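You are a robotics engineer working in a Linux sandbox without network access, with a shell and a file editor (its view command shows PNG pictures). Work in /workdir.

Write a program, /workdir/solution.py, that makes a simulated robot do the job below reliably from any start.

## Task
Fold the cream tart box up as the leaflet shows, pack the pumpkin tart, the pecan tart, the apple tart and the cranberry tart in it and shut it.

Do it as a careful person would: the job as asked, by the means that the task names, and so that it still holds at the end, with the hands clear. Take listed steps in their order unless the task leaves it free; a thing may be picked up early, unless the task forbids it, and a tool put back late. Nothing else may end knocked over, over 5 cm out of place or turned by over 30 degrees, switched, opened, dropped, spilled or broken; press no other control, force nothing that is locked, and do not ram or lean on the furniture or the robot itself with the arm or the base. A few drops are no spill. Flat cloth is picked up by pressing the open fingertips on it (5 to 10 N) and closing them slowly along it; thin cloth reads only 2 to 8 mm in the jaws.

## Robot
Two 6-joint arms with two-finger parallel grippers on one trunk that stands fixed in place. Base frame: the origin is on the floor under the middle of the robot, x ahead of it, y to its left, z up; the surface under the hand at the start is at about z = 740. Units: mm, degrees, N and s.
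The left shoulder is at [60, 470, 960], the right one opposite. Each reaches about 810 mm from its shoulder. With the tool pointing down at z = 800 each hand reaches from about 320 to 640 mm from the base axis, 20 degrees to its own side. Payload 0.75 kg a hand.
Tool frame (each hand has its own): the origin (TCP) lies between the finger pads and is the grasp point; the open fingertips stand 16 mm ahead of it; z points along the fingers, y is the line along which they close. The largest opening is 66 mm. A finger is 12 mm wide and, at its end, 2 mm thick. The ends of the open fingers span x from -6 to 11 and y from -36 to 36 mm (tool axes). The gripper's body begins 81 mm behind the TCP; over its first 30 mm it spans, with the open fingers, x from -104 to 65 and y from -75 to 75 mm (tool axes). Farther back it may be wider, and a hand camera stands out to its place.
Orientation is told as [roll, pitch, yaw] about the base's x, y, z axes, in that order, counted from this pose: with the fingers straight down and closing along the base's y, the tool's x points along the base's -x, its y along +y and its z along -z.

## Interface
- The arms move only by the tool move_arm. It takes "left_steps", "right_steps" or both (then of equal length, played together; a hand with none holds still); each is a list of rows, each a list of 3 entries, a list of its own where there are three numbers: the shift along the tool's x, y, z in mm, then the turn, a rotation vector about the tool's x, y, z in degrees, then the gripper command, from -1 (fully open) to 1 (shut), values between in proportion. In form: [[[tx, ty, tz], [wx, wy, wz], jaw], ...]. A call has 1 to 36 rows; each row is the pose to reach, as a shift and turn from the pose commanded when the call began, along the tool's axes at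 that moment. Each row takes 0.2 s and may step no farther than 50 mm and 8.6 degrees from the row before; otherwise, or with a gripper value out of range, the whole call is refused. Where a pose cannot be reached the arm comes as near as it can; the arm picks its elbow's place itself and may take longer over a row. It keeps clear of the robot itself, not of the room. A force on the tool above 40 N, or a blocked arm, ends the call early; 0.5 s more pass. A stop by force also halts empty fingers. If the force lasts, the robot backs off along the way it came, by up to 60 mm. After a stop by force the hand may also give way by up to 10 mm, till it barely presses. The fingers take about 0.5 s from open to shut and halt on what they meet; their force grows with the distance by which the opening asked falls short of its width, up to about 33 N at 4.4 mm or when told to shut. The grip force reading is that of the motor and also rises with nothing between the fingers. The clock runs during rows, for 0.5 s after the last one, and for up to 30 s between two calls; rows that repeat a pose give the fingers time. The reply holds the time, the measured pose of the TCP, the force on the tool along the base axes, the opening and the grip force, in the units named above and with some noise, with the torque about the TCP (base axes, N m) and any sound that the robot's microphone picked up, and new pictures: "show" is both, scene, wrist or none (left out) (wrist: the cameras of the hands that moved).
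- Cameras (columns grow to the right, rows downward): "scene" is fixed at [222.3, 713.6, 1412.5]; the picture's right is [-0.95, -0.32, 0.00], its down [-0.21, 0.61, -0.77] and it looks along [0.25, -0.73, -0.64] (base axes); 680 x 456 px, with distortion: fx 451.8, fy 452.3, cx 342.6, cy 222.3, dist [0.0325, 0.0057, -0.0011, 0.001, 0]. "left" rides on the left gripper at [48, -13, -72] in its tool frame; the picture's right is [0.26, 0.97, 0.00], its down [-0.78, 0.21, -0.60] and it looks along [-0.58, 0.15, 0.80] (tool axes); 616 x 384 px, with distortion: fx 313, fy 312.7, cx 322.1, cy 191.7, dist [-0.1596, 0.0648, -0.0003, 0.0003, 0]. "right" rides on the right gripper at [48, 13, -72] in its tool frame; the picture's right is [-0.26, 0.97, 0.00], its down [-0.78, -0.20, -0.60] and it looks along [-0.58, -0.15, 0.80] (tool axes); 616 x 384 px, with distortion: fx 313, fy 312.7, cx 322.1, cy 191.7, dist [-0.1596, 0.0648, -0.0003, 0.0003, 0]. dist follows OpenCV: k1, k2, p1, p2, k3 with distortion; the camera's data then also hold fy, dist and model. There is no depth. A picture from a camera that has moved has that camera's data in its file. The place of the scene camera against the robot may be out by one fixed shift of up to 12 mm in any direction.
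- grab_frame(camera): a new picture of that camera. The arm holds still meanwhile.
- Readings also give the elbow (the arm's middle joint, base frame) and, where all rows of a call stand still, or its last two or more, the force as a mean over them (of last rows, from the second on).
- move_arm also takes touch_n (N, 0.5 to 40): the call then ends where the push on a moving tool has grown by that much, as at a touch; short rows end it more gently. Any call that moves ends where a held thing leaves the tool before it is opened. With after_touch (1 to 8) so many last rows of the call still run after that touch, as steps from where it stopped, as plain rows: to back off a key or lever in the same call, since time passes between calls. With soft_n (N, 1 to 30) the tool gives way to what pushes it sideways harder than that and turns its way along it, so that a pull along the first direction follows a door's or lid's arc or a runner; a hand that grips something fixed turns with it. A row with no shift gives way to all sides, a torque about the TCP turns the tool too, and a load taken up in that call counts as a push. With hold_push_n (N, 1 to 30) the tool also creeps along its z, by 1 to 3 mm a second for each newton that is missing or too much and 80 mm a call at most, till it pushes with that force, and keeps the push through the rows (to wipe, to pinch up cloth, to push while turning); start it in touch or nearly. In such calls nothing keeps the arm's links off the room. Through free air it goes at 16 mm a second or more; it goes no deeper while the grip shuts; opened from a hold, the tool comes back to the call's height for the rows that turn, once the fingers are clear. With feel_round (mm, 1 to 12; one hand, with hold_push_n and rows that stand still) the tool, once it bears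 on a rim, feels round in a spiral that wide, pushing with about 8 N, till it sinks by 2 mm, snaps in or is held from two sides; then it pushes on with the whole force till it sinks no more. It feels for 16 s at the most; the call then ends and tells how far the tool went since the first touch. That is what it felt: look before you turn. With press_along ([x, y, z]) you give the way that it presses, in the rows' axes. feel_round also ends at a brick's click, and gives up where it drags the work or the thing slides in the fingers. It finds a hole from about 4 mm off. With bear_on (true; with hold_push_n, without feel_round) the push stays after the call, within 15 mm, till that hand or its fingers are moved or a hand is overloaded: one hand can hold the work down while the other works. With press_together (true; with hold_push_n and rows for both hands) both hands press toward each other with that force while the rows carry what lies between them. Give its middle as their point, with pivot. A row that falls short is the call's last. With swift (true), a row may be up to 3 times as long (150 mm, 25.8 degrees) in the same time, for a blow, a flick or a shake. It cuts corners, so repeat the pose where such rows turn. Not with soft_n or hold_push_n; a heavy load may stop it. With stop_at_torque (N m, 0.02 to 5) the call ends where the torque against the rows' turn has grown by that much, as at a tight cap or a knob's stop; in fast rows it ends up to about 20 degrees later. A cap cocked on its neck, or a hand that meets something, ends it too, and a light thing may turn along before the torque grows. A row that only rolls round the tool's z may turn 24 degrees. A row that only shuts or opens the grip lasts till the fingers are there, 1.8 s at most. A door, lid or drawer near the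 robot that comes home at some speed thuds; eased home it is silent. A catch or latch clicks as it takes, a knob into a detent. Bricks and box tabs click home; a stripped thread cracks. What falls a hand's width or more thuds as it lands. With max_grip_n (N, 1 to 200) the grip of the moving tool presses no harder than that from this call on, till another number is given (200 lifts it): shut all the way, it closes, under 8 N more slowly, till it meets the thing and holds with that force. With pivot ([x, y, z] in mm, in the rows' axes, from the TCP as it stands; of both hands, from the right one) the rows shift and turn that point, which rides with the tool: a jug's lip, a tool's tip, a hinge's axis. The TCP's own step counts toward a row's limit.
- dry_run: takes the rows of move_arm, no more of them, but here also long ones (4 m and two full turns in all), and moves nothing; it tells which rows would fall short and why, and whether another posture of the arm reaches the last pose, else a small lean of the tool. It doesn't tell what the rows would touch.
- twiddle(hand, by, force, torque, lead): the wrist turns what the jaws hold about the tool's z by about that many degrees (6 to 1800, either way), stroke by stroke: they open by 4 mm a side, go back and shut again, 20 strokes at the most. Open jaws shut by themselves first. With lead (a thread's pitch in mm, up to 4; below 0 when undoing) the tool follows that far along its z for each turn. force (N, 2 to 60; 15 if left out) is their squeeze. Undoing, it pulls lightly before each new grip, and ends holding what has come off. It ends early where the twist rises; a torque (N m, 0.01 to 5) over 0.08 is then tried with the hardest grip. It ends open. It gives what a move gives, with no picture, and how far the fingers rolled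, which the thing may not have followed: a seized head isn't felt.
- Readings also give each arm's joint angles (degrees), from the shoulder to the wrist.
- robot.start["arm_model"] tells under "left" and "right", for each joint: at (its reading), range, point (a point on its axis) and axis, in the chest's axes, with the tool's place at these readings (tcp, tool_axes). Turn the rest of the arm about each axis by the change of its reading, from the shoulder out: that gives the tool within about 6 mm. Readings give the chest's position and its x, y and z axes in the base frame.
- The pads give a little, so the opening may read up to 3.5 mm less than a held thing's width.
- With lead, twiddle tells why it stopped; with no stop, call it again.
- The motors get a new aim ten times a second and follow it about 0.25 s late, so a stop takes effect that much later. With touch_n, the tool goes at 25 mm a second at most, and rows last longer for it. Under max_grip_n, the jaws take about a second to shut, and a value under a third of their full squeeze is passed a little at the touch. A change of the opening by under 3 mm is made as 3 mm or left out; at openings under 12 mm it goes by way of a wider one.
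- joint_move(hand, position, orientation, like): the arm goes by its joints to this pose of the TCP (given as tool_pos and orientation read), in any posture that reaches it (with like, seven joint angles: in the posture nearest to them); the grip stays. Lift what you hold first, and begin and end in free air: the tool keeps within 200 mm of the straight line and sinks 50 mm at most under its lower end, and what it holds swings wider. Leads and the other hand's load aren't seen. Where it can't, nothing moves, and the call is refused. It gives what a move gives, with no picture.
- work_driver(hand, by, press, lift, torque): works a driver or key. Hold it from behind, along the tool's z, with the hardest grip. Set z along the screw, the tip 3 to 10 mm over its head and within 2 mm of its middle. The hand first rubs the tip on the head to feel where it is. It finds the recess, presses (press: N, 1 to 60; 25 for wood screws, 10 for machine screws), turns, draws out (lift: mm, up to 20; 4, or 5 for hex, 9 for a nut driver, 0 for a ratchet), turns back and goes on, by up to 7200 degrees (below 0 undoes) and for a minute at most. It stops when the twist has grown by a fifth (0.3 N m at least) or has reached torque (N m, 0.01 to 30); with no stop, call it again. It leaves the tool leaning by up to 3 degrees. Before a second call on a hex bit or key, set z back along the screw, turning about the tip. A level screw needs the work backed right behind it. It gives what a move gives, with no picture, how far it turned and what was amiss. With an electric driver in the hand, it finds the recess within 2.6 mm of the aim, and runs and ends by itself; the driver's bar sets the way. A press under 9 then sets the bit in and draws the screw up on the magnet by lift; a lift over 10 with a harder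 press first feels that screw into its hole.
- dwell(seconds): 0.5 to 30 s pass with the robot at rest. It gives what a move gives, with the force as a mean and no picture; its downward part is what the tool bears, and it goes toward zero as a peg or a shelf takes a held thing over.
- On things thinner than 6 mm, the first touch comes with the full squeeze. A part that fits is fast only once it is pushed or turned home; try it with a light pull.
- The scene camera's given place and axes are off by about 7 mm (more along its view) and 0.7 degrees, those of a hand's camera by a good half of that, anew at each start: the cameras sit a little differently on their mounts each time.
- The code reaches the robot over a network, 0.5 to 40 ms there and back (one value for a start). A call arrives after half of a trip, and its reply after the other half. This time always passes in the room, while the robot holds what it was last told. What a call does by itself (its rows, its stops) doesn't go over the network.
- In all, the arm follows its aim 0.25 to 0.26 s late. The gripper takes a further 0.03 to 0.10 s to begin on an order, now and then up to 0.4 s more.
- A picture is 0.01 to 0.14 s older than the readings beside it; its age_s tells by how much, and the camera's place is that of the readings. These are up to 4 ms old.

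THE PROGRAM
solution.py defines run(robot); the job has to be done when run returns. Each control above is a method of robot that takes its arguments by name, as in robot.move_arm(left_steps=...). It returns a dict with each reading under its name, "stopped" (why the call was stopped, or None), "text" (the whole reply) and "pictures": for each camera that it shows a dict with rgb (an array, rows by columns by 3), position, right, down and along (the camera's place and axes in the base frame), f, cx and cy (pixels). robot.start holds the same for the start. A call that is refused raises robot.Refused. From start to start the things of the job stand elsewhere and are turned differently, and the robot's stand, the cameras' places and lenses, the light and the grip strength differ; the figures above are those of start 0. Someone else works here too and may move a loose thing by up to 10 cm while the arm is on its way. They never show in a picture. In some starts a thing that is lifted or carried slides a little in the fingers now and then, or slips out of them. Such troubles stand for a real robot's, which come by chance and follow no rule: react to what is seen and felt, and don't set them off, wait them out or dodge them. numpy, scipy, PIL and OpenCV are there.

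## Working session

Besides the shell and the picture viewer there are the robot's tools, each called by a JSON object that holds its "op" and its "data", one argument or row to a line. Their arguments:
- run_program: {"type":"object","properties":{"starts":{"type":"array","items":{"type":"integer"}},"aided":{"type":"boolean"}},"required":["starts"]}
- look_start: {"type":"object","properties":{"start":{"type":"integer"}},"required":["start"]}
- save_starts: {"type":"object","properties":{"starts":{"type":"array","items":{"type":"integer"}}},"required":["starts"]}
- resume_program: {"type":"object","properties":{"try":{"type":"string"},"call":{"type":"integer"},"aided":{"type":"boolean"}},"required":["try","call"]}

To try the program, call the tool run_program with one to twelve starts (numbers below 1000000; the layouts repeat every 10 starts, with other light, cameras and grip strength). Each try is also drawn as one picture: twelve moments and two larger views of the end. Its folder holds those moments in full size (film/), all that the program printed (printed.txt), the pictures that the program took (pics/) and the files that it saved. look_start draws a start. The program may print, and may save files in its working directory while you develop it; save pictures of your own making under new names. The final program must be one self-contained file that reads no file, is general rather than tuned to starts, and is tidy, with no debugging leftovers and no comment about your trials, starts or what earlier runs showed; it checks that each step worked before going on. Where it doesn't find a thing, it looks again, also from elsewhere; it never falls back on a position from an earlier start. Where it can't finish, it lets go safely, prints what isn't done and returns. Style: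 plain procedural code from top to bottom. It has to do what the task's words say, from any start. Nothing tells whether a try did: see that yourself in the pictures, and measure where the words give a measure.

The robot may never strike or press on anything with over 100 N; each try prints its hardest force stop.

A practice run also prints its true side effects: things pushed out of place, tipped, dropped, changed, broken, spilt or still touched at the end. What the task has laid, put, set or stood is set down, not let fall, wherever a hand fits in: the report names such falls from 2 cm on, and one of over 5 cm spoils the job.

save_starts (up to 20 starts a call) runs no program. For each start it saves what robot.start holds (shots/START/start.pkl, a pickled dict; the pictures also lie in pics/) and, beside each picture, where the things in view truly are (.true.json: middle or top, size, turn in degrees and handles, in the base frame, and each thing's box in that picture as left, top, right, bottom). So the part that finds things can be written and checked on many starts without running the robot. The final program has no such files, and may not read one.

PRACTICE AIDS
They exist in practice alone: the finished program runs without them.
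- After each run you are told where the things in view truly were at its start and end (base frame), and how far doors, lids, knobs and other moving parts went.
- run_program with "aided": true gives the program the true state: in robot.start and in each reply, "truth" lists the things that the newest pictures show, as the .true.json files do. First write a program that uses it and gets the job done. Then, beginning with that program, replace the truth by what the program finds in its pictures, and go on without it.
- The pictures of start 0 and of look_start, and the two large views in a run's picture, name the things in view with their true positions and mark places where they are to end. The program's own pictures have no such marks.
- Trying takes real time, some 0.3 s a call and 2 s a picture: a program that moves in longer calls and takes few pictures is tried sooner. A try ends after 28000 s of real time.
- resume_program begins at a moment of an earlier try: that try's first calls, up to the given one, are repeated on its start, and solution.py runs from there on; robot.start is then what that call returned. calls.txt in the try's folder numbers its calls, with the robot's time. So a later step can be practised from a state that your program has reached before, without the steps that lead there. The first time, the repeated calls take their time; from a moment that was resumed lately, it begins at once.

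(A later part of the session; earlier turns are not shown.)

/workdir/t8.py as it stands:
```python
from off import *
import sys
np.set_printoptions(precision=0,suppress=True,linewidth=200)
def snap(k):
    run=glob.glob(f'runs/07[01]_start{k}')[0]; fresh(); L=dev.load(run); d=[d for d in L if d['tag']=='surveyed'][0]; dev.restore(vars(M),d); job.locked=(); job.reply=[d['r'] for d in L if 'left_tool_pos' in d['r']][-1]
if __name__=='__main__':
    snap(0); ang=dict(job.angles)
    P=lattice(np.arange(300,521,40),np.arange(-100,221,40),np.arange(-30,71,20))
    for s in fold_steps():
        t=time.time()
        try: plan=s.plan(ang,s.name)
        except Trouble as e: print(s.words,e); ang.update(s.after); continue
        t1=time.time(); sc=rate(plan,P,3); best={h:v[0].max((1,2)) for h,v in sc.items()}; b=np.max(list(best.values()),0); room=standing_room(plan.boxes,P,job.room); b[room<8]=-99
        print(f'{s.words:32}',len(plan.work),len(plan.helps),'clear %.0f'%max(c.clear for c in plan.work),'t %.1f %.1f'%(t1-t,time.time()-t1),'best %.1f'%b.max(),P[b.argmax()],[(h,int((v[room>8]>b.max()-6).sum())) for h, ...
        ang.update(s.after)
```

```bash
cd /workdir && cat src/f_steps.py
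```

```text
# ---------------------------------------------------------------- the folds

LEANS = (0, -12, 12, -24, 24, -36, 36)
FLIPS = (1, -1)


def family(name):
    return tuple(other for other in PANELS if name in lineage(other))


def free_edge(name):
    """How far a panel reaches out from its hinge."""
    panel = PANELS[name]
    return ((panel.outline - panel.hinge) @ panel.outward).max()


def plan_pick(angles, name, _):
    """A panel that lies flat is nipped by its cut edge, with the other finger inside its hinge, and levered up."""
    box = shape(angles, {hinge: 0 for hinge in lineage(name)})
    hinge, choices = hinge_frame(box, name), []
    flat = [other for other, (R, _) in box.places.items() if R[2, 2] > 0.9]
    twists = (50, 44, 38) if name == 'inner wall' else (34,)
    for offset, twist, along, flip in itertools.product((0, -30, 30) if name in SIDES else (0,), twists, LEANS[:5], FLIPS):
        def at(out, width, force=NO_FORCE, offset=offset, along=along, flip=flip):
            R = astride(hinge, out, along, flip)
            inner = hinge[0] + offset * hinge[2] + (free_edge(name) - 30 - width / 2) * hinge[1] + CARD * Z
            return spot(standing(R, width, -flip, inner), R, width, box, flat, force)
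        way = [raised(at(3, OPEN)), at(3, OPEN), at(-twist / 2, 58), at(-twist, 56), raised(at(-24, OPEN))]
        choices.append(option(abs(offset) / 20 + abs(along) / 3 + (twists[0] - twist) / 3, way, at=at, twist=twist, hinge=hinge))
    return task(choices)


def pick(chosen):
    hand, tilt, (_, outward, axis, _) = chosen.hand, 3.2, chosen.hinge
    squeeze, inward = ((9, 4), (12, 4), (15, 7))[len(job.tried) % 3]
    get_ready(chosen)

    def lean(out, width, jaws=None, **options):
        p, R, *_ = chosen.at(out, width)
        go(hand, [(p, R, width if jaws is None else jaws, -28 * Z - inward * outward * (jaws == 0))], **options)

    p, R, *_ = chosen.at(tilt, OPEN)
    go(hand, [(p + 15 * Z, R, OPEN, NO_FORCE)], step=30)
    go(hand, [(p + 3 * Z, R, OPEN, NO_FORCE)], step=8)
    lean(tilt, OPEN, rest=1)
    while tilt > 0:
        torque = job.reply[hand + '_wrist_torque'] @ frame(job.pose)[0] @ axis
        if torque < -0.25:
            break
        tilt -= 0.3 + 0.8 * max(torque, 0)
        lean(tilt, OPEN)
    for twist in (13, chosen.twist):
        move(hand, [(None, None, 0)], max_grip_n=squeeze)
        width = opening(hand)
        lean(-twist, width, 0, degrees=3.5, rest=2)
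        if twist == 13:
            lean(-8, width, 0, degrees=3)
            lean(-3, OPEN, degrees=3)
            lean(tilt, OPEN, degrees=3)
    if opening(hand) > width - 14:
        wait(2)
        lean(8 - twist, width, 0, degrees=4)
    move(hand, [(None, None, min(OPEN, width + 8), NO_FORCE)], max_grip_n=200, newtons=13)
    p, R, *_ = chosen.at(-24, OPEN)
    go(hand, [(p + 10 * Z, R, OPEN, NO_FORCE)])
    lift_off(hand)


def fold_over(chosen, first, seconds, back, step=8):
    """Come down to the start, push the panel over, hold it there to set the crease, and let it spring back."""
    hand, way = chosen.hand, chosen.way
    get_ready(chosen)
    go(hand, [raised(way[1], 16)], step=30)
    go(hand, way[1:first], step=6, rest=1)
    go(hand, way[first:-1], step=step, rest=2)
    wait(seconds)
    go(hand, slack(way[-3:-3 - back:-1]), step=14, newtons=8)


def plan_side(angles, name, top):
    """The outer finger slides under the side and pushes it up and well over."""
    box, s, start = shape(angles), PANELS[name].outward[0], angles[name]
    hinge, choices = hinge_frame(box, name), []
    stages = [(0, 60), (0, 45), (22, 42), (35, 40), (50, 39), (65, 38)] if start < 40 else [(start - 20, 38), (start - 5, 38)]
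    stages += [(angle, 38) for angle in (80, 95, 110, 122, 134, 143, 151) if start < angle < top - 2] + [(top, 38)]
    outs = (30, 22) if top > 120 else (8, 14)
    for y, out, along, flip in itertools.product((-40, 40), outs, LEANS, FLIPS):
        R, way = astride(hinge, out, along, flip), []
        for angle, reach in stages:
            now, flat = shape(angles, {name: max(angle, start) if start < 40 else angle}), (s * (81.5 + reach), y)
            p = touching(now, name, flat, R, OPEN, flip) if angle else standing(R, OPEN, flip, np.array([*flat, 0.5]))
            push = np.interp(angle, [0, 50, 135, 143, 151, 160], [0, 5, 6.5, 10, 16, 20]) * (angle > start)
            way.append(spot(p, R, OPEN, now, family(name) + ('front wall', 'back wall'), push * now.places[name][0][:, 2]))
        choices.append(option(abs(along) / 6 + abs(outs[0] - out) / 2, [raised(way[0])] + way + [raised(way[len(way) // 2])]))
    return task(choices, [(s * x, t * y) for x, y in ((10, 45), (-15, 50), (-35, 55)) for t in (1, -1)])


def fold_side(chosen):
    fold_over(chosen, 3, 8, 7)
    lift_off(chosen.hand)


def stand_side(chosen):
    fold_over(chosen, 3, 1, 2)
    lift_off(chosen.hand)


def plan_ear(angles, name, top):
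    """The outer finger sweeps the ear round, in front of the floor and on toward the side."""
    panel, box, start = PANELS[name], shape(angles), angles[name]
    s, t, hinge, choices = np.sign(panel.hinge[0]), panel.outward[1], hinge_frame(box, panel.parent), []
    for lean, tilt, yaw, flip in itertools.product((28, 20, 12, 4, 36), (8, 0, -8, -16), (0, 20), FLIPS):
        R, way = turn(-t * X, lean) @ turn(Z, yaw * s * t) @ astride(hinge, tilt, 0, flip), []
        for angle in (start, *np.linspace(start + 5, top, 9)):
            now = shape(angles, {name: angle, panel.parent: max(angles[panel.parent], 82 * (0 < angle < 110))})
            push, width = np.clip(angle / 35, 0, 2.5) * (angle > start) * now.places[name][0][:, 2], np.interp(angle, [0, 60], [54, 34])
            p = touching(now, name, (s * 103, t * 124), R, width, flip) + 16 * flip * R[:, 1] * (angle == start)
            way.append(spot(p, R, width, now, (name, 'front wall', 'back wall'), push))
        choices.append(option(abs(lean - 28) / 4 + (8 - tilt) / 2 + yaw / 20, [raised(way[0])] + way + [raised(way[5])]))
    return task(choices, [(s * x, t * y) for x, y in ((20, -20), (0, -35), (-25, -40), (-30, 0))])


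def fold_ear(chosen):
    fold_over(chosen, 2, 3, 4, step=10)
    lift_off(chosen.hand)


TABS = 2
FRONT_HOLDS = ((0, 15), (0, 35), (-25, 30), (25, 30))


def plan_raise(angles, *_):
    """A finger slides under the inner wall and raises the whole front."""
    hinge, (Q, t), choices = hinge_frame(shape(angles), 'front wall'), shape(angles).places['inner wall'], []
    edge, start = t + Q @ [0, -187.2, -CARD], np.array([angles[name] for name in FRONT])
    # hinge angles, the fingertip's distance from the inner wall's hinge (at first from where its edge touches), push inward and down, opening
    stages = [(None, 25, 0, 0, 30), (None, 0, 0, 0, 30), ((7, 10, 14), 35, 1, -1, 30), ((22, 14, 16), 33, 2, -1, 30),
              ((42, 16, 16), 30, 3, -1, 36), ((62, 16, 16), 24, 3, 0, 44), ((78, 16, 16), 18, 3, 0, 52), ((88, 16, 16), 14, 4, 0, 56)]
    if start.sum() > 50:        # the inner wall stands already
        stages = [(tuple(start * [0.4, 0.8, 1]), 13, 0, 0, 60), (tuple(start), 13, 0, 0, 60)] + stages[4:]
    for out, along, flip in itertools.product((30, 22), LEANS[:5], FLIPS):
        R, way = astride(hinge, out, along, flip), []
        for bends, reach, inward, down, width in stages:
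            now, flat = shape(angles, zip(FRONT, bends or ())), (0, -138.7 - reach)
            under = np.array([0, min(edge[1] + edge[2] / 2, -174) - reach, 0.5])
            p = touching(now, 'inner wall', flat, R, width, flip) if bends else standing(R, width, flip, under)
            way.append(spot(p, R, width, now, FRONT + FRONT_EARS, inward * Y - down * Z))
        choices.append(option(abs(along) / 6 + (30 - out) / 2, [raised(way[0], HOVER + 40 * (start.sum() > 50))] + way + [raised(way[-4], 130)]))
    return task(choices, FRONT_HOLDS)


def raise_front(chosen):
    fold_over(chosen, 3, 3, 3, step=7)
    lift_off(chosen.hand, 130)


def plan_crease(angles, *_):
    """The fingers come down astride the inner wall and lay the front wall flat, the inner fingertip close to its upper hinge.

    Shut, they draw themselves into that hinge and stand the narrow wall top up. Then the inner fingertip takes a stand
    farther in, and the outer one, which is now just higher than that strip, closes toward it and draws the strip over.
    """
    box, choices = shape(angles), []
    hinge, corner, (Q, t) = hinge_frame(box, 'front wall'), hinge_frame(box, 'wall top')[0], box.places['inner wall']
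    edge, slope = t + Q @ [0, -187.2, 0], np.clip(90 - sum(angles[name] for name in FRONT), -14, 30)
    # lean outward, opening, how far the inner fingertip is inside the hinge, push inward and down, bend of the wall top
    stages = [(35, 12, 8, 0, 0, 55), (35, 10, 8, 0, 12, 55), (35, 3, 8, 0, 12, 55), (10, 3, 8, 0, 12, 80), (-15, 3, 8, 0, 12, 105),
              (-15, 50, 51, 2, 0, 95), (-15, 50, 51, 3, 20, 95), (-15, 26, 51, 10, 20, 145), (-15, 54, 51, 0, 4, 95), (0, 56, 40, 0, 0, 90)]
    for along, flip in itertools.product(LEANS[:5], FLIPS):
        R = astride(hinge, slope, along, flip)
        aside = 36 * R[0, 2] * X        # so that the inner finger passes between the ears
        over = corner + aside + (edge - corner) @ R[:, 1] / 2 * R[:, 1] - R @ fingertip(0, 0)
        way = [spot(over - back * R[:, 2], R, OPEN, box, FRONT + FRONT_EARS) for back in (70, 10)]
        for out, width, inside, inward, down, bend in stages:
            R, now = astride(hinge, out, along, flip), shape(angles, zip(FRONT, (0, bend, 0)))
            p = standing(R, width, -flip, aside + [0, inside - 132.5, 2 * CARD])
            p[2] = max(p[2], standing(R, width, flip, 0 * Z)[2])
            way.append(spot(p, R, width * (width > 3), now, FRONT + FRONT_EARS, inward * Y - down * Z))
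        choices.append(option(abs(along) / 4, [raised(way[0], 110)] + way + [raised(way[-1], 130)]))
    return task(choices, FRONT_HOLDS)


def crease_front(chosen):
    hand, way = chosen.hand, chosen.way
    get_ready(chosen)
    go(hand, way[1:3], step=15)
    go(hand, way[3:5], step=5, rest=2)
    go(hand, way[5:6], rest=3, max_grip_n=200)
    if opening(hand) < 0.8:
        raise Trouble('the fingers missed the card')
    go(hand, way[6:8], degrees=4, rest=5)
    felt = (measured(hand)[0] - arm[hand].p) @ frame(job.pose)[0] * Y
    way = [(p + felt, *rest) for p, *rest in way]
    go(hand, slack(way[7:8]), newtons=6)
    go(hand, way[8:9], step=4, rest=2)
    go(hand, way[9:10], rest=1)
    go(hand, way[10:11], step=1.5, rest=3)
    wait(5)
    go(hand, way[11:13], step=4, newtons=6)
    lift_off(hand, 130)


def plan_roll(angles, *_):
    """The outer finger stands the front wall up and backs it; the inner one rolls the inner wall over the ears and down.

    That finger first presses the narrow wall top down. Then it slides toward the free edge, so that its drag keeps that strip over.
    """
    hinge, choices = hinge_frame(shape(angles), 'front wall'), []
    middle, outward = hinge[:2]
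    walls = [*np.linspace(min(angles['front wall'], 50), 89, 4), 89]
    # the bend above the wall, lean, the fingertip's distance from the inner wall's hinge, push inward and down
    stages = [(112, 26, 22, 2, 7), (120, 21, 29, 1, 5), (133, 15, 32, -1, 5), (147, 8, 34, -1, 5), (163, 2, 36, -1, 4)]
    for along, flip in itertools.product(LEANS, FLIPS):
        way = []
        for wall, out, width, inward in zip(walls, (14, 22, 33, 44, 44), [OPEN] * 4 + [48], (0, 2.5, 4, 4.5, 4.5)):
            R, now = astride(hinge, out, along, flip), shape(angles, {'front wall': wall})
            way.append(spot(touching(now, 'front wall', (0, -122), R, width, flip), R, width, now, FRONT + FRONT_EARS, -inward * outward))
        way.insert(0, spot(way[0][0] + 12 * outward, *way[0][1:3], *way[0][4:]))
        for height, down in ((45, 0), (36, 15)):
            p = touching(now, 'front wall', (0, -81.5 - height), R, 23, flip)
            way.append(spot(p, R, 23, now, FRONT + FRONT_EARS, -4.5 * outward - down * Z))
        for bent, out, reach, inward, down in stages:
            top, flat = min(bent - 22, 95), (0, -138.7 - reach)
            R, now = astride(hinge, out, along, flip), shape(angles, zip(FRONT, (88, top, bent - top)))
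            Q, t = now.places['inner wall']
            width = np.clip(((middle - t - Q @ [*flat, -CARD]) @ outward + 3.5) / abs(R[:, 1] @ outward), 12, OPEN)
            way.append(spot(touching(now, 'inner wall', flat, R, width, -flip), R, width, now, FRONT + FRONT_EARS, -inward * outward - down * Z))
        p = way[-1][0]
        rocked = [spot(p + (R - Q) @ fingertip(width, flip), Q, width, now, FRONT + FRONT_EARS) for Q in turn(hinge[2], [-15, 8]) @ R]
        choices.append(option(abs(along) / 6, [raised(way[0], 130)] + way + rocked + [raised(way[-1])]))
    return task(choices, FRONT_HOLDS)


def lock_front(hand):
    """With the doubled wall in the jaws, rock it about the outer fingertip until the tabs click into the floor."""
    grip(hand, 0, rest=2, max_grip_n=200)
    _, outward, axis, _ = (frame(job.pose)[0] @ v for v in hinge_frame(shape(job.angles), 'front wall'))
    p, R = measured(hand)
    side = np.sign(R[:, 1] @ outward)
    pivot = p + R @ fingertip(opening(hand), side)
    arm[hand].p, arm[hand].R, arm[hand].force = p, R, NO_FORCE
    # each change of the squeeze has the fingers close up anew
    for newtons, out in ((33, 5), (30, 10), (33, 14), (30, 7), (33, 0), (30, -8), (20, 0), (19, 7), (20, 0)):
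        Q = turn(axis, -out) @ R
        move(hand, [(pivot - Q @ fingertip(opening(hand), side), Q)], degrees=2, rest=1, max_grip_n=newtons)
        if job.clicks >= TABS:
            break
    move(hand, [(pivot - R @ fingertip(opening(hand), side), R)], degrees=2, max_grip_n=200)
    grip(hand, 35, rest=2)


def roll_front(chosen):
    hand, way = chosen.hand, chosen.way
    get_ready(chosen)
    go(hand, way[1:2], step=15)
    go(hand, way[2:6], step=6, degrees=3)
    for _ in range(3):
        go(hand, way[6:8], step=6, degrees=3, rest=1)
        go(hand, way[8:9], step=3, newtons=4, rest=3)
        more = 0.0
        for p, R, width, force, *_ in way[9:-3]:
            go(hand, [(p, R, width, force - more * Z)], step=6, degrees=3)
            more = np.clip(more + 0.8 * (measured(hand)[0] - arm[hand].p)[2], 0, 9)
        lock_front(hand)
        if job.clicks >= TABS:
            break
    lift_off(hand, back=40)


def on_front_wall(box, along, flip, by=0, press=0):
    """A waypoint at which a shut finger's flank bears on the top of the front wall."""
    R, finger = astride(hinge_frame(box, 'front wall'), 45, along, flip), finger_points(0, flip)
    flank = min(finger[finger[:, 2] == 4] @ R.T, key=lambda point: point[2])
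    return spot([0, -73.8, 54.5] - flank + by, R, 0, box, FRONT, -press * Z)


def lid_holds(angles):
    """While the lid is worked on, the box is held by its floor, unless there are tarts on it."""
    if not job.packed:
        return (0, 10), (0, -20), (-25, -20), (25, -20)
    downs = [(along, on_front_wall(shape(angles), along, flip)) for along, flip in itertools.product(LEANS, FLIPS)]
    return [option(abs(along) / 6, [raised(down), down]) for along, down in downs]


def plan_lift(angles, *_):
    """A finger slides under the flap and swings the lid up until the back wall stands."""
    hinge, start, choices = hinge_frame(shape(angles), 'back wall'), [angles[name] for name in LID], []
    stages = [(None, 56, 1), (None, 33, 1), ((4, 0, 0), 26, 1), ((12, 1, 0), 22, 1), ((25, 4, 0), 20, 1), ((40, 7, 0), 20, 1),
              ((55, 12, 0), 22, 1), ((70, 18, 0), 24, 0.9), ((82, 26, 0), 24, 0.8), ((90, 34, 0), 24, 0.8)]
    for out, along, flip in itertools.product((45, 38), LEANS, FLIPS):
        way = []
        for bends, reach, scale in stages:
            R, now, flat = astride(hinge, out * scale, along, flip), shape(angles, zip(LID, np.maximum(bends or 0, start))), (0, 286 + reach)
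            p = touching(now, 'lid flap', flat, R, 40, flip) if bends else standing(R, 40, flip, np.array([*flat, np.clip(start[2] / 5 - 1, 0.5, 4)]))
            way.append(spot(p, R, 40, now, LID + WINGS))
        p, R, *rest = way[5]
        choices.append(option(abs(along) / 6 + (45 - out) / 2, [raised(way[0])] + way + [(p - 45 * R[:, 2], R, *rest)]))
    return task(choices, lid_holds(angles))


def lift_lid(chosen):
    fold_over(chosen, 3, 3, 4, step=14)
    go(chosen.hand, chosen.way[-1:])


def clamp_way(angles, name, stages, flat, pointing, flip, gape, touches):
    """The way of a hand that takes a panel by its faces and carries it through the stages."""
    way = []
    for back, width, changes in [(55, gape, stages[0]), (0, gape, stages[0])] + [(0, 0, s) for s in stages[1:]] + [(50, 25, stages[4])]:
        now = shape(angles, changes)
        Q, t = now.places[name]
        R = Q @ tool_axes(pointing, flip * Z)
        way.append(spot(t + Q @ [*flat, 0] - R @ [2.5, 0, 16 + back], R, width, now, touches))
    return way


def plan_wing(angles, name, top):
    s, choices = PANELS[name].outward[0], []
    # the wing is let go well past upright, so that it springs back by itself and stays a little inward
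    stages = [{name: angle} for angle in np.interp(range(9), (0, 4, 8), (angles[name], 108, top))]
    for stage in stages[4:]:
        stage['lid flap'] = -60     # the hand brushes the flap aside
    for (k, slant), flip in itertools.product(enumerate((34, 40, 28, 20)), FLIPS):
        way = clamp_way(angles, name, stages, (s * 110.7, 254), turn(Z, -s * slant) @ -Y, flip, 30, (name, 'lid', 'lid flap'))
        choices.append(option(3 * k, way))
    return task(choices, lid_holds(angles))


def plan_flap(angles, name, top):
    start, choices = np.array([angles[hinge] for hinge in LID]), []
    lid = 10 - max(0, angles['lid'] - 16)       # a lid that has taken a crease too early is bent back meanwhile
    for slant, flip, wall in itertools.product((0, 15, -15, 30, -30, 45, -45), FLIPS, (40, 25, 10)):
        stages = [dict(zip(LID, bends)) for bends in np.linspace(start, (wall, lid, top), 9)]
        way = clamp_way(angles, name, stages, (0, 306), turn(Z, slant) @ -Y, flip, 50, (name,))
        choices.append(option(abs(slant) / 5 + (40 - wall) / 5, way))
    return task(choices, lid_holds(angles))


def clamp_fold(chosen):
    hand, way = chosen.hand, chosen.way
    get_ready(chosen)
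    go(hand, way[:2], step=14)
    grip(hand, 0, rest=1)
    if opening(hand) < 0.8:
        grip(hand, way[0][2])
        go(hand, way[:1], step=14)
        raise Trouble('the fingers missed the card')
    go(hand, way[2:-1], step=12, rest=1)
    wait(5)
    go(hand, way[-3:4:-1], step=14, rest=2)
    grip(hand, 25)
    go(hand, way[-1:])
```

```bash
cd /workdir && cat src/j_steps.py src/z_run.py; sed -n 1,75p src/d_find.py
```

```text
# ---------------------------------------------------------------- the leaflet's steps

def edge_height(name):
    R, t = folded(job.angles)[name]
    return (t + R @ (PANELS[name].hinge + free_edge(name) * PANELS[name].outward))[2] - CARD


def list_steps():
    steps = []

    def make(words, name, plan, act, done, after, top=None, follows=False, needs=()):
        """after gives, for each hinge that the step may change, its lowest, its usual and its highest angle.

        A step that follows is done without moving the box; needs are steps that are made up for first if they do not hold.
        """
        step = SimpleNamespace(words=words, name=name, plan=plan, act=act, done=done, after=after, top=top, follows=follows,
                               needs=needs, tried=[])
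        expect(step, {**steps[-1].before, **{hinge: a[1] for hinge, a in steps[-1].after.items()}} if steps else job.angles)
        return step

    def lifting(name, after):
        return make(f'lift the {name}', name, plan_pick, pick, lambda: edge_height(name) > 5, after)

    def folding(name, plan, act, least, after, top=None, needs=()):
        return make(f'fold the {name}', name, plan, act, lambda: job.angles[name] >= least, after, top, needs=needs)

    def shutness():
        return job.angles['back wall'] + job.angles['lid']

    for side in SIDES:
        steps.append(lifting(side, {side: (0, 18, 45)}))
        steps.append(folding(side, plan_side, fold_side, 85, {**dict.fromkeys(family(side), (-55, -38, 10)), side: (0, 93, 120)}, 163))
    for ear in FRONT_EARS + BACK_EARS:
        steps.append(folding(ear, plan_ear, fold_ear, 82 + 2 * (ear in BACK_EARS), {ear: (-55, 89, 120), PANELS[ear].parent: (60, 83, 105)}, 156))
    # a side that leans out lifts its ear into the way of the wall top
    for side in SIDES:
        steps.append(make(f'stand the {side} upright', side, plan_side, stand_side, lambda side=side: job.angles[side] > 85, {side: (70, 90, 100)}, 100))
    upright = steps[-2:]
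    steps.append(lifting('inner wall', {'front wall': (0, 0, 18), 'wall top': (0, 8, 20), 'inner wall': (0, 4, 40)}))
    steps.append(folding('front wall', plan_raise, raise_front, 25,
                         {'front wall': (0, 45, 80), 'wall top': (0, 8, 30), 'inner wall': (0, 10, 45),
                          **dict.fromkeys(SIDES, (72, 87, 96)), **dict.fromkeys(FRONT_EARS, (70, 85, 98))}))
    steps.append(make('crease the wall top', 'wall top', plan_crease, crease_front, lambda: job.angles['wall top'] + job.angles['inner wall'] > 52,
                      {'front wall': (0, 25, 60), 'wall top': (0, 62, 90), 'inner wall': (0, 5, 60)}))
    steps.append(make('roll the inner wall in and lock it', 'inner wall', plan_roll, roll_front, lambda: bool(job.locked),
                      {'front wall': (20, 90, 96), 'wall top': (0, 86, 90), 'inner wall': (20, 93, 185), **dict.fromkeys(SIDES, (75, 90, 96)),
                       **dict.fromkeys(FRONT_EARS, (80, 90, 100)), **dict.fromkeys(BACK_EARS, (70, 89, 100))}, needs=upright))
    steps.append(lifting('lid flap', {'lid flap': (0, 19, 45)}))
    lid = {'back wall': (0, 42, 66), 'lid': (-6, 14, 36), 'lid flap': (-30, 15, 36)}
    needs = [folding(ear, plan_ear, fold_ear, 84, {ear: (50, 90, 120)}, 125) for ear in BACK_EARS]
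    steps.append(folding('back wall', plan_lift, lift_lid, 20, {**lid, **dict.fromkeys(BACK_EARS, (70, 89, 100))}, needs=needs))
    for wing in WINGS:
        steps.append(folding(wing, plan_wing, clamp_fold, 90, {**lid, 'lid flap': (-40, 0, 30), wing: (0, 93, 120)}, 168))
    steps.append(folding('lid flap', plan_flap, clamp_fold, 58, {**lid, 'back wall': (0, 17, 60), 'lid flap': (-30, 75, 100)}, 138))
    for k, kind in enumerate(FILLINGS):
        steps.append(make(f'pack the {kind} tart', kind, plan_put, pack, functools.partial(is_packed, kind), {}, follows=k > 0))
    lid = {'back wall': (0, 22, 66), 'lid': (-6, 18, 60), 'lid flap': (-30, 68, 100)}
    needs = [folding(wing, plan_wing, clamp_fold, 87, {**lid, wing: (30, 93, 120)}, 168) for wing in WINGS]
    needs.append(make('set the lid and its flap right', 'lid flap', plan_flap, clamp_fold,
                      lambda: job.angles['lid flap'] > 50 and job.angles['lid'] < 26, lid, 138))
    steps.append(make('shut the lid', 'lid', plan_shut, shut, lambda: shutness() > 168,
                      {'back wall': (10, 88, 93), 'lid': (10, 92, 98), 'lid flap': (60, 86, 100), **dict.fromkeys(WINGS, (50, 92, 110))},
                      follows=True, needs=needs))
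    steps.append(make('press the lid home', 'lid', plan_press, press, lambda: shutness() > max(179 - 3 * len(pressing.tried), 173),
                      {'back wall': (80, 88, 93), 'lid': (75, 92, 98)}, follows=True))
    pressing = steps[-1]
    return steps


def retreat():
    """Open the fingers and take both hands up and away."""
    for hand in sorted(HANDS, key=lambda hand: hand == job.holder):
        try:
            move(hand, [(None, None, None, NO_FORCE)], newtons=13)
            if arm[hand].width < 25 and opening(hand) > 0.8:
                grip(hand, min(opening(hand) + 15, OPEN), rest=1, max_grip_n=200)
            shift(hand, 6 * Z)
            if air(hand, joints(hand), other=False) < 25:
                lift_off(hand, 120, back=25)
        except (Trouble, job.robot.Refused) as trouble:
            print(f'Backing off: {trouble}.')
    job.holder = None


def check(step, finished):
    """Look at what a step has done."""
    ranges = {hinge: (low, high) for hinge, (low, _, high) in step.after.items()}
    before, usual = dict(job.angles), {**job.angles, **{hinge: a[1] for hinge, a in step.after.items()}}
    try:
        job.angles = usual if finished else before
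        look(ranges, wide=not finished)
    except Trouble:
        job.angles = before if finished else usual
        look(ranges, wide=True)
    if step.act is pack:
        look_for_tarts([step.name] if finished else list(FILLINGS))
    if step.act is roll_front and job.clicks >= TABS and job.angles['front wall'] > 83:
        job.locked = FRONT + SIDES + FRONT_EARS
        job.angles.update({hinge: usual[hinge] for hinge in job.locked})


def attempt(steps):
    """Try the first of these steps once and look at what has come of it."""
    step, finished = steps[0], False
    job.tried = step.tried
    try:
        if not step.follows or step.words not in job.suited:
            make_room(steps)
        if step.act is pack:
            pack(step.name)
        else:
            chosen = choose(step.plan(job.angles, step.name, step.top))
            step.tried.append((chosen.hand, chosen.way[1][1]))
            step.act(chosen)
        let_go()
        finished = True
    except (Trouble, job.robot.Refused) as trouble:
        print(f'Trying to {step.words}: {trouble}.')
        retreat()
    check(step, finished)
    if step.top and finished and job.angles[step.name] > 50:
        step.top = min(step.top + 1.2 * (step.after[step.name][1] - job.angles[step.name]), 170)


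def carry_out(steps):
    """Do the first of these steps, and again if the pictures show that it has not held."""
    step, job.doubted = steps[0], np.zeros(3)
    for _ in range(6):
        if step.done():
            return
        for k, need in enumerate(step.needs):
            if not need.done():
                attempt(step.needs[k:] + steps)
        attempt(steps)
    if not step.done():
        raise Trouble(f'could not {step.words}')


# ---------------------------------------------------------------- the job

def begin(robot):
    vars(job).update(robot=robot, reply=robot.start, clicks=0, looks=0, holder=None, locked=(),
                     pose=None, angles=dict.fromkeys(PANELS, 0.0), room=[PLATFORM], fixed=[PLATFORM], edge=(X, 0),
                     suited=[], packed=[], tarts={}, cache={})
    for hand in HANDS:
        arm[hand] = SimpleNamespace(offset=np.zeros(6), shift=np.zeros(3), mount=np.zeros(6), width=OPEN)
        take_up(hand)
    job.first_views = {camera: make_view(camera, picture) for camera, picture in robot.start['pictures'].items()}


def run(robot):
    begin(robot)
    steps = list_steps()
    try:
        survey([job.first_views['scene']])
        look_for_tarts(list(FILLINGS))
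        allot_slots()
        while steps:
            carry_out(steps)
            steps.pop(0)
    except (Trouble, robot.Refused) as trouble:
        print(f'Giving up: {trouble}. Not done: ' + '; '.join(step.words for step in steps) + '.')
        retreat()
    else:
        print('The box is folded, packed and shut.')
    for hand in HANDS:
        try:
            park(hand)
        except (Trouble, robot.Refused) as trouble:
            print(f'The {hand} arm stays where it is: {trouble}.')


# ---------------------------------------------------------------- finding things on the table

CELL = 6.0
GRID = np.stack(np.meshgrid(np.arange(0, 1000, CELL), np.arange(-700, 800, CELL), indexing='ij'), -1)
BOARD_TOP = 12.0
WOOD = np.array([108, 76, 58.0])


def at_height(points, height):
    return np.concatenate([points, np.full(points.shape[:-1] + (1,), TABLE + height)], -1)


def colours(view):
    """The picture's colours as logarithms over the colour that the table has in it."""
    if not hasattr(view, 'colours'):
        camera, points = camera_pose(view, state()), at_height(GRID[45:125:2, 40:200:2].reshape(-1, 2), 0)
        logs = np.log(cv2.GaussianBlur(view.rgb, (0, 0), 0.8) + 5)
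        seen = pick_pixels(logs, project(view, camera, points))[in_sight(view, camera, points)]
        table = np.log(WOOD)
        for reach in (0.5, 0.35, 0.25, 0.25):
            away = seen - table
            near = (np.abs(away[:, 1]) < reach) & (np.ptp(away, axis=1) < reach / 2)
            table = np.median(seen[near], 0) if near.sum() > 20 else table
        view.colours = (logs - table).astype(np.float32)
    return view.colours


def not_robot(c):
    return (c[..., 0] > -0.3) | (c[..., 2] - c[..., 0] < 0.3)


def like_card(c):
    return np.clip((c[..., 2] - 0.55) / 0.2, -1, 1) * not_robot(c)


def like_board(c):
    tests = (c[..., 1] - 0.35, 2 * (c[..., 1] - c[..., 2] - 0.03), 2 * (c[..., 0] - c[..., 1] + 0.22))
    return np.clip(np.min(tests, 0) / 0.08, -1, 1) * not_robot(c)


def like_table(c):
    wood = (np.abs(c[..., 1] + 0.1) < 0.5) & (np.abs(c[..., 0] - c[..., 1]) < 0.09) & (np.abs(c[..., 2] - c[..., 1]) < 0.12)
    return np.where(wood, 1.0, -1.0) * not_robot(c)


def plan_view(views, likeness, height, behind=()):
    """What the views show at this height above the table: for each cell, from -1 (unlike) to 1 (like)."""
    points, total, count = at_height(GRID, height), 0, 0
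    for view in views:
        camera = camera_pose(view, state())
        value = pick_pixels(likeness(colours(view)), project(view, camera, points)) * in_sight(view, camera, points, behind)
        total, count = total + value, count + np.abs(value)
    return (total / (count + 0.5)).astype(np.float32)


def search(views, likeness, points, weights, yaws, near=None, keep_off=()):
    """Places (x, y, yaw) where weighted points of a thing suit the views best, with their scores."""
    level = np.round(points[:, 2] / 20).astype(int)
    layers = {k: plan_view(views, likeness, points[level == k, 2].mean()) for k in set(level)}
    scores = np.zeros((len(yaws),) + GRID.shape[:2], np.float32)
    for score, yaw in zip(scores, yaws):
        cells = np.round((points @ turn(Z, yaw).T)[:, :2] / CELL).astype(int)
        for k, layer in layers.items():
            corner = np.minimum(cells[level == k].min(0), 0)
            kernel = np.zeros(np.maximum(cells[level == k].max(0), 0) - corner + 1, np.float32)
            np.add.at(kernel, tuple((cells[level == k] - corner).T), weights[level == k] / np.abs(weights).sum())
            score += cv2.filter2D(layer, -1, kernel, anchor=(int(-corner[1]), int(-corner[0])), borderType=cv2.BORDER_CONSTANT)
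    if near is not None:
        scores[:, np.linalg.norm(GRID - near[:2], axis=-1) > 180] = -1
    scores[:, distance(at_height(GRID, 0), keep_off) < 0] = -1
    found = []
    for _ in range(3):
        k, i, j = np.unravel_index(scores.argmax(), scores.shape)
```

```bash
cd /workdir && for d in runs/095*; do echo $d; grep -A22 "^12 " $d/out.txt | cut -c1-170; done; cat t54.py t55.py; cat ed.py
```

```text
runs/095_start82
12 crease the wall top n 167 t 246
  > crease the wall top top None
   drag [377.6 194.5  11.9] [370.   50.   11.9] n 167
   look 2 [372.5  61.   10.8] err [ 0.5  0.2 -0.9]  n 184
   hand right cost 3.0 clear 13 posture 0 n 184
      r tips [-134    2] [-128    6] want [-126    3] [-126    3] F [-9 16] [-1 17] box [-0. -0.  1.] FW 5 WT 20 IW 30 LS 0 RS 0 LFE 0 RFE 0 199
      r tips [-132    5] [-130    4] want [-131    5] [-131    5] F [4 1] [ 0 18] box [-0. -0.  1.] FW 0 WT 97 IW 12 LS 0 RS 0 LFE 0 RFE 0 202
      r tips [-137   18] [-89   6] want [-135   18] [-87   5] F [-6  4] [ 0 18] box [0. 1. 1.] FW 9 WT 61 IW 27 LS 0 RS 0 LFE 0 RFE 0 204
      r tips [-135   18] [-88   5] want [-135   18] [-87   5] F [-2 13] [-1 17] box [0. 1. 1.] FW 10 WT 61 IW 27 LS 0 RS 0 LFE 0 RFE 0 206
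      r tips [-124   15] [-94   6] want [-112   11] [-87   5] F [-17  21] [ 2 20] box [0. 1. 1.] FW 9 WT 134 IW 8 LS 0 RS 0 LFE 0 RFE 0 208
      hold [0.  1.8 0.7] FW 9 WT 135 IW 6 n 210
   look 4 [372.5  63.   11.4] err [ 0.4  0.2 -0.3] FW 11/12 WT 64/78! IW 5/22! n 230
DONE clicks 0
calls 231 robot s 342.4 real s 388 cpu 51 19:39:15
runs/095_start87
12 crease the wall top n 146 t 212
  > crease the wall top top None
   drag [409.4 160.2 -11.3] [370.   50.  -11.3] n 146
   look 3 [375.3  61.3 -12.7] err [-0.4  0.4 -0.8]  n 166
   hand right cost 0.0 clear 18 posture 0 n 166
      r tips [-133    1] [-126    6] want [-126    2] [-126    2] F [-10  13] [ 1 18] box [-0. -0.  1.] FW 5 WT 18 IW 33 LS 0 RS 0 LFE 0 RFE 0 179
      r tips [-131    7] [-129    6] want [-130    4] [-130    4] F [5 0] [ 1 20] box [-0. -0.  1.] FW 3 WT 95 IW 12 LS 0 RS 0 LFE 0 RFE 0 182
      r tips [-134   17] [-86   4] want [-134   16] [-86   4] F [-7  2] [ 2 21] box [-0. -0.  1.] FW 14 WT 58 IW 26 LS 0 RS 0 LFE 0 RFE 0 184
      r tips [-133   17] [-86   4] want [-134   16] [-86   4] F [ 1 14] [ 0 18] box [-0. -0.  1.] FW 13 WT 61 IW 26 LS 0 RS 0 LFE 0 RFE 0 186
      r tips [-119   11] [-93   3] want [-111   10] [-86   4] F [-15  16] [ 1 20] box [-0.  1.  1.] FW -0 WT 135 IW 16 LS 0 RS 0 LFE 0 RFE 0 188
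      hold [-0.2  1.   0.7] FW -0 WT 135 n 190
   look 4 [376.2  62.2 -12.6] err [-0.4  0.3 -0.7] FW 12/12 WT 60/79! IW 1/24! n 210
DONE clicks 0
calls 211 robot s 309.9 real s 342 cpu 49 19:39:15
runs/095_start93
12 crease the wall top n 167 t 248
  > crease the wall top top None
   drag [338.8 108.5  20.7] [350.   65.   20.7] n 167
   look 2 [350.4  68.1  20.6] err [ 0.3  1.  -0.1]  n 183
   hand right cost 3.0 clear 13 posture 0 n 183
      r tips [-133    2] [-128    6] want [-126    3] [-126    3] F [-2  6] [ 1 18] box [ 0. -0.  0.] FW 4 WT 32 IW 26 LS 0 RS 0 LFE 0 RFE 0 196
      r tips [-134    8] [-131    7] want [-133    5] [-133    5] F [4 0] [ 1 19] box [ 0. -0.  0.] FW 5 WT 83 IW 24 LS 0 RS 0 LFE 0 RFE 0 199
      r tips [-135   19] [-87   6] want [-137   18] [-89   5] F [-6  1] [ 1 18] box [ 0. -0.  0.] FW 15 WT 57 IW 27 LS 0 RS 0 LFE 0 RFE 0 201
      r tips [-136   18] [-88   5] want [-137   18] [-89   5] F [-1 12] [ 1 17] box [ 0. -0.  0.] FW 15 WT 57 IW 27 LS 0 RS 0 LFE 0 RFE 0 203
      r tips [-134   14] [-109    6] want [-114   11] [-89   5] F [0 1] [ 2 21] box [2. 5. 1.] FW 4 WT 83 IW 20 LS 0 RS 0 LFE 0 RFE 0 206
      hold [0.2 5.8 1.1] FW 4 WT 82 IW 20 n 208
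   look 2 [350.9  72.5  21.5] err [ 0.8 -0.6 -0.2] FW 15/13 WT 71/66 n 222
DONE clicks 0
calls 223 robot s 332.2 real s 369 cpu 49 19:39:13
from t8 import *
snap(0); steps=list_steps()
p=steps[12].nominal(); c=min(p.work,key=lambda c:c.cost)
print([(round(c.cost),round(c.clear)) for c in p.work])
for P,R,w,f,box,_ in c.way: print('   ',[(P+R@fingertip(w,s))[1:] for s in (1,-1)],round(w),f[1:])
from t8 import *
snap(0); steps=list_steps()

got=[]
_t=M.task
def tk(work,*a,**k): got[:]=work; return _t(work,*a,**k)
M.task=tk
for A in (steps[12].before,{**dict.fromkeys(PANELS,0.),'front wall':40,'wall top':7,'inner wall':19}):
    try: M.plan_crease(A)
    except Trouble as e: print(e)
    for c in got[:6]:
        out=[]
        for p,R,width,_,box,touches in c.way:
            body,fingers=HAND_POINTS@R.T+p,finger_points(width)[::2]@R.T+p
            d={n:distance(body,[b]).min() for n,b in box.blocks.items()}; d.update({'f:'+n:3*distance(fingers,[b]).min() for n,b in box.blocks.items() if n not in touches and n!='floor'})
            n=min(d,key=d.get); out.append(f"{''.join(w[0] for w in n.replace(':',' ').split())}{d[n]:.0f}" if d[n]<18 else '.')
        print(round(c.cost),' '.join(out))
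def path(p): return p if '/' in p else '/workdir/src/'+p+('' if p.endswith('.py') else '.py')
def sub(p,*pairs):
    p=path(p); s=open(p).read()
    if isinstance(pairs[0],str): pairs=[pairs]
    for a,b in pairs:
        assert s.count(a)==1,(p,a,s.count(a)); s=s.replace(a,b)
    open(p,'w').write(s)
def cut(p,a,b,new):
    p=path(p); s=open(p).read(); i=s.index(a); j=s.index(b,i+1) if b else len(s); open(p,'w').write(s[:i]+new+s[j:])
```

```bash
cd /workdir && sed -n 75,400p src/d_find.py
```

```text
        k, i, j = np.unravel_index(scores.argmax(), scores.shape)
        found.append((np.r_[GRID[i, j], yaws[k]], scores[k, i, j]))
        scores[max(k - 3, 0):k + 4, max(i - 4, 0):i + 5, max(j - 4, 0):j + 5] = -1
    return found


def lattice(xs, ys, zs=(0,)):
    return np.stack(np.meshgrid(xs, ys, zs), -1).reshape(-1, 3).astype(float)


def card_points(angles, spacing):
    """Points all over the card, in the box's frame."""
    flat, points = lattice(np.arange(-126, 127, spacing), np.arange(-183, 328, spacing)), []
    for (R, t), panel in zip(folded(angles).values(), PANELS.values()):
        inward = np.cross(Z, np.roll(panel.outline, -1, 0) - panel.outline)
        points.append(t + flat[(flat @ inward.T >= (panel.outline * inward).sum(1)).all(1)] @ R.T)
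    return np.vstack(points)


def search_box(views, yaws, near=None):
    card, ground = card_points(job.angles, 9), lattice(np.arange(-210, 211, 6), np.arange(-260, 400, 6))
    away = (np.linalg.norm(ground[:, None, :2] - card[:, :2], axis=-1) - 0.4 * card[:, 2]).min(1)
    ring = ground[(away > 10) & (away < 28)]
    weights = np.r_[np.full(len(card), 1 / len(card)), np.full(len(ring), -1 / len(ring))]
    return search(views, like_card, np.vstack([card, ring]), weights, yaws, near)


def search_leaflet(views):
    """The leaflet is a sheet that leans back from the middle of its lower edge."""
    def sheet(xs, ups):
        return lattice(xs, ups) @ turn(X, 63).T

    paper = sheet(np.arange(-200, 201, 10), (8, 45, 90, 135, 180, 225))
    around = np.vstack([lattice(np.arange(-230, 231, 10), (-10, -18)), sheet((-245, -235, -225, 225, 235, 245), np.arange(0, 140, 15))])
    weights = np.r_[np.full(len(paper), 1 / len(paper)), np.full(len(around), -1 / len(around))]
    blank = [(R, middle, half + [0, 0, 5]) for R, middle, half in box_blocks()]
    return search(views, like_card, np.vstack([paper, around]), weights, np.arange(-150, 1, 5), keep_off=blank)[0]


def search_board(views, near=None):
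    points = lattice(np.arange(-105, 106, 5), np.arange(-120, 121, 5), (BOARD_TOP,))
    outside = (np.abs(points[:, :2]) - [85, 100]).max(1)
    weights = 1.0 * ((outside < -2) & (outside > -18)) - 0.8 * (outside > 4)
    return search(views, like_board, points, weights, np.arange(-90, 90, 3), near)[0]


def search_table_edge(views, covered):
    """The table's near edge as the direction across it and its distance from the base."""
    wood = plan_view(views, like_table, 0, covered)
    near = np.linalg.norm(GRID - [300, 50], axis=-1) < 480
    best = (-np.inf, None, None)
    for angle in np.arange(-70, 71):
        inward = turn(Z, angle)[:, 0]
        bins = np.clip(GRID[near] @ inward[:2] / CELL, 0, 199).astype(int)
        score = np.correlate(np.bincount(bins, wood[near], 200), np.r_[-np.ones(8), np.ones(8)], 'valid')[15:70]
        best = max(best, (score.max(), inward, (score.argmax() + 23) * CELL), key=lambda found: found[0])
    return best[1:]


# ---------------------------------------------------------------- looking

VIEW_AXES = np.array([turn(turn(Z, heading)[:, 0], lean) @ turn(Z, roll) @ DOWN for roll in range(0, 360, 30)
                      for lean in (0, 15, 30) for heading in range(0, 360 if lean else 1, 45)])


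def viewpoints(hand, target, distances):
    """Joint angles, in free air, from which the hand's camera has the target in the open part of its picture."""
    view = job.first_views[hand]
    offsets = [view.place + d * unit(view.axes @ [0, -0.2, 1]) for d in distances]
    p = np.concatenate([target - VIEW_AXES @ offset for offset in offsets])
    q, room = inverse(hand, p, np.tile(VIEW_AXES, (len(offsets), 1, 1)))
    q = q[0][(room[0] > 12) & (p[:, 2] > TABLE + 100)]
    return q[air(hand, q, other=False) > 45]


def imagine(hand, q):
    """The view that the hand would have at these joint angles, with the other arm parked."""
    view = SimpleNamespace(**vars(job.first_views[hand]))
    view.read, view.slip = q - arm[hand].offset, np.zeros(6)
    view.balls = arm_balls(OTHER[hand], parked(OTHER[hand]), OPEN)
    return view


def information(view, x):
    edges = outline_in(view, x)
    rates = np.einsum('ni,nij->nj', edges.way, pixel_rates(view, x, edges))
    H = (rates.T * np.where(edges.crisp, 0.3, 0.03)) @ rates
    return H[:-6, :-6] - H[:-6, -6:] @ np.linalg.solve(H[-6:, -6:] + np.diag(1 / SLIP ** 2), H[-6:, :-6])


def telling_views(hands, targets, distances, spread, count):
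    """One viewpoint after another, each the one that adds most to what the earlier ones tell."""
    x, choices, random = state(), [], np.random.default_rng(job.looks)
    job.looks += 1
    for hand in hands:
        qs = np.vstack([viewpoints(hand, target, distances) for target in targets])
        choices += [(hand, q, information(imagine(hand, q), x) * np.outer(spread, spread)) for q in random.permutation(qs)[:count]]
    known = np.eye(len(x))
    while choices:
        gains = [np.linalg.slogdet(known + H)[1] - np.abs(q - joints(hand)).max() / 150 for hand, q, H in choices]
        hand, q, H = choices.pop(int(np.argmax(gains)))
        try:
            view = photo_from(hand, q)
        except (Trouble, job.robot.Refused):
            continue
        known += H
        yield view


def park(hand):
    if np.abs(joints(hand) - parked(hand)).max() > 8:
        travel(hand, parked(hand))


def photo_from(hand, q):
    park(OTHER[hand])
    travel(hand, q)
    return still_photo(hand)


def still_photo(hand):
    grip(hand, OPEN) if arm[hand].width < OPEN else None
    wait(0.5)
    return photo(hand)


def on_table(point):
    Q, t = frame(job.pose)
    return t + Q @ point


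def share(views, x, without=()):
    """Number of edge points that the views bear out, and their share of those expected."""
    found, expected = sum(agreement(view, x, without).sum(1) for view in views)
    return found, found / (expected + 1)


def line_up(view, x, spans):
    """Turn and shift the camera of one view until it agrees with the flat blank; says whether it does."""
    view.slip, tries = np.zeros(6), []
    for _, guess in slide_outline([view], x, [-3, -2, -1], spans, (0.7, 0.7, 2)):
        view.slip = np.r_[0, 0, 0, guess]
        refine([view], x, x, 0 * x, (12, 8, 5, 3), slip=[12, 12, 12, 5, 5, 5])
        tries.append((merit([view], x), view.slip))
        view.slip = np.zeros(6)
    view.slip = max(tries, key=lambda t: t[0])[1]
    found, part = share([view], x)
    return found > 40 and part > 0.6


def calibrate(blank_spread=(25, 25, 4)):
    """Fit both arms' errors and the blank's place to pictures of the flat blank."""
    prior, spread = state(), np.zeros(len(state()))
    spread[POSE] = blank_spread
    for hand in HANDS:
        prior[FIXES[hand]], spread[FIXES[hand]] = 0, [1, 0.5, 0.5, 2, 2, 3, 7, 2, 2, 3, 3, 4, 0.3, 0.3, 0.3]
    x, views = state(), []
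    for hand in HANDS:
        wanted, misses = np.zeros(len(x)), 0
        wanted[FIXES[hand]] = spread[FIXES[hand]]
        for view in telling_views([hand], [on_table([0, y, 0]) for y in (-30, 80)], (240, 320), wanted, 120):
            if line_up(view, x, (9, 9, 8)):
                views.append(view)
                x, _ = refine(views, x, prior, spread, (4, 4))
                adopt(x)
            else:
                misses += 1
            if misses > 3 or sum(v.camera == hand for v in views) == 9:
                break
        if sum(v.camera == hand for v in views) < 9:
            return None
    x, _ = refine(views, x, prior, spread, (3, 3))
    if min(share([view], x)[1] for view in views) < 0.5 or max(np.abs(view.slip / SLIP).max() for view in views) > 6:
        return None
    adopt(x)
    for hand in HANDS:
        arm[hand].offset, arm[hand].shift, arm[hand].mount = np.split(x[FIXES[hand]], [6, 9])
        arm[hand].q = joints(hand)
        arm[hand].p, arm[hand].R = measured(hand)
    return views


def overview():
    views = []
    for hand in HANDS:
        for y in (-30, 260):
            qs = viewpoints(hand, np.array([460, -MIRROR[hand] * y, TABLE]), (430,))
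            qs = qs[forward(hand, qs)[0][:, 0] < 400]
            views.append(photo_from(hand, qs[np.abs(qs - parked(hand)).sum(1).argmin()]))
    park(hand)
    return views + [photo('scene')]


def leaflet_blocks(pose):
    Q, t = frame(pose)
    return [block(Q @ turn(X, 63), t, (-215, 0, -10), (215, 300, 4)), block(Q, t, (-215, 0, 0), (215, 195, 20))]


def board_block(pose):
    return block(*frame(pose), (-87, -102, 0), (87, 102, 36))


def survey(views):
    """Find the blank, the leaflet, the board and the table's edge, and calibrate the arms."""
    for _ in range(4):
        views = views + overview()
        job.pose = search_box(views, np.arange(-180, 180, 4))[0][0]
        job.room = [PLATFORM] + leaflet_blocks(search_leaflet(views)[0])
        close = calibrate()
        if close:
            break
        views = []
    else:
        raise Trouble('the flat blank was not found')
    views = close + views
    leaflet, job.board = leaflet_blocks(search_leaflet(views)[0]), search_board(views)[0]
    job.fixed = [PLATFORM] + leaflet
    job.room = job.fixed + [board_block(job.board)]
    job.edge = search_table_edge(views, [(R, middle, half + 5) for R, middle, half in job.room[1:] + box_blocks()])


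def box_spread(ranges, moved):
    spread = np.zeros(len(state()))
    spread[POSE] = moved, moved, moved / 2
    spread[ANGLES] = [np.ptp(ranges[name]) / 3 if name in ranges else 2.5 * (job.angles[name] != 0 and name not in job.locked)
                      for name in HINGES]
    return spread


def settle_box(views, start, ranges):
    """The best fit of the box's place near this state, by the panels whose hinges are known, with its merit."""
    fits = []
    for view in views:
        view.slip = np.zeros(6)
    view = max(views, key=lambda v: outline_in(v, start, ranges).crisp.sum())
    for _, guess in [(0, np.zeros(3))] + slide_outline([view], start, [0, 1, 2], (20, 20, 9), (2, 2, 1.5), ranges):
        x = np.r_[start[POSE] + guess, start[3:]]
        x, _ = refine(views, x, x, box_spread({}, 15), (6, 4, 3), ranges)
        fits.append((merit(views, x, ranges), x))
    return max(fits, key=lambda fit: fit[0])


def place_box(views, prior, ranges, wide):
    """Fit the box's place; if wide and it is not about where it was, seek it by its colour and by its edges."""
    fits = [settle_box(views, prior, ranges)]
    if wide and share(views, fits[0][1], ranges)[1] < 0.6:
        slid = []
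        for start in prior[POSE] + lattice(np.arange(-90, 91, 45), np.arange(-90, 91, 45), np.arange(-36, 37, 18)):
            score, guess = slide_outline(views, np.r_[start, prior[3:]], [0, 1, 2], (22.5, 22.5, 9), (4.5, 4.5, 3), ranges)[0]
            slid.append((start + guess, score))
        for pose, _ in search_box(views, prior[2] + np.arange(-44, 45, 4), prior) + sorted(slid, key=lambda s: -s[1])[:4]:
            fits.append(settle_box(views, np.r_[pose, prior[3:]], ranges))
    return max(fits, key=lambda fit: fit[0])[1]


def fit_box(views, ranges, wide=False):
    """The state that suits the views, with the hinges named in ranges sought between their limits."""
    prior, spread = state(), box_spread(ranges, 15)
    beam, todo = [place_box(views, prior, ranges, wide)], [name for name in HINGES if name in ranges]
    prior[POSE] = beam[0][POSE]
    for view in views:
        view.slip = np.zeros(6)
    while todo:
        name, tries = todo.pop(0), []
        count, within = (4, np.inf) if name == 'front wall' else (2, 8)      # the front wall shows few edges of its own
        k, values = ANGLES.start + HINGES.index(name), np.arange(ranges[name][0], ranges[name][1] + 1, 3.0)
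        if name == 'wall top':
            continue
        for x in beam:
            trial = np.tile(x, (len(values), 1))
            trial[:, k] = values
            if name == 'inner wall':
                trial[:, k - 1] = np.clip(values * 0.5 + 0.5 * (prior[k - 1] - prior[k]), -10, 90)
                trial[:, k] -= trial[:, k - 1]
            score = np.array([merit(views, t, todo, 3) for t in trial])
            for _ in range(count):
                i = score.argmax()
                t, _ = refine(views, trial[i], prior, spread, (4, 3), todo)
                tries.append((merit(views, t, todo) - ((t[k] - prior[k]) / spread[k]) ** 2 / 2, t))
                score[max(i - 2, 0):i + 3] = -np.inf
        tries.sort(key=lambda found: -found[0])
        beam = [t for m, t in tries[:count] if m == tries[0][0] or (m > tries[0][0] - within and np.abs(t - tries[0][1]).max() > 4)]
    return refine(views, beam[0], prior, spread, (3, 2))


def look(ranges=None, wide=False):
    """Look at the box from as many sides as it takes to know its place and the hinges named in ranges."""
    ranges, views = ranges or {}, []
    moving = [name for name in HINGES if set(lineage(name)) & set(ranges)] or ['floor']
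    places = folded(job.angles)
    middle = np.mean([places[name][1] + places[name][0] @ PANELS[name].outline.mean(0) for name in moving], 0)
    targets = [on_table(middle * t) for t in (0.3, 0.8)]
    for view in telling_views(HANDS, targets, (330,) if wide else (250, 310), box_spread(ranges, 5), 30):
        views.append(view)
        if len(views) < 2:
            continue
        x, unsure = fit_box(views, ranges, wide)
        found, expected = sum(agreement(v, x) for v in views)
        shown = (found >= 0.45 * expected - 2).all() and unsure[ANGLES].max() < 10 and np.abs(x - state())[ANGLES].max() < 25
        part = found.sum() / (expected.sum() + 1)
        if found.sum() > 80 and part > (0.65 if len(views) < 5 else 0.52) and (shown or len(views) > 3) and unsure[:2].max() < 1:
            adopt(x)
            return views
        wide = wide or part < 0.5
        if len(views) == 5:
            break
    raise Trouble('the box is not where or as it should be')


def glance(hand, earlier=()):
    """Check from where the hand hovers that the box is still there, and correct its place a little.

    Edges in deep shade may not show, so a doubt that a proper look has just settled is not raised again.
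    """
    views, prior = [*earlier, still_photo(hand)], state()
    x, _ = refine(views, prior, prior, box_spread({}, 2), (7, 4, 3))
    found, expected = agreement(views[-1], x).sum(1)
    if found < 0.4 * expected - 8 or np.abs(x - prior)[POSE].max() > 8:
        if np.abs(job.doubted - job.pose).max() < 4:
            return list(earlier)
        job.doubted = job.pose
        raise Trouble('the box is not where it was')
    if share(views, x)[0] > 25:
        job.pose = x[POSE]
    return views
```

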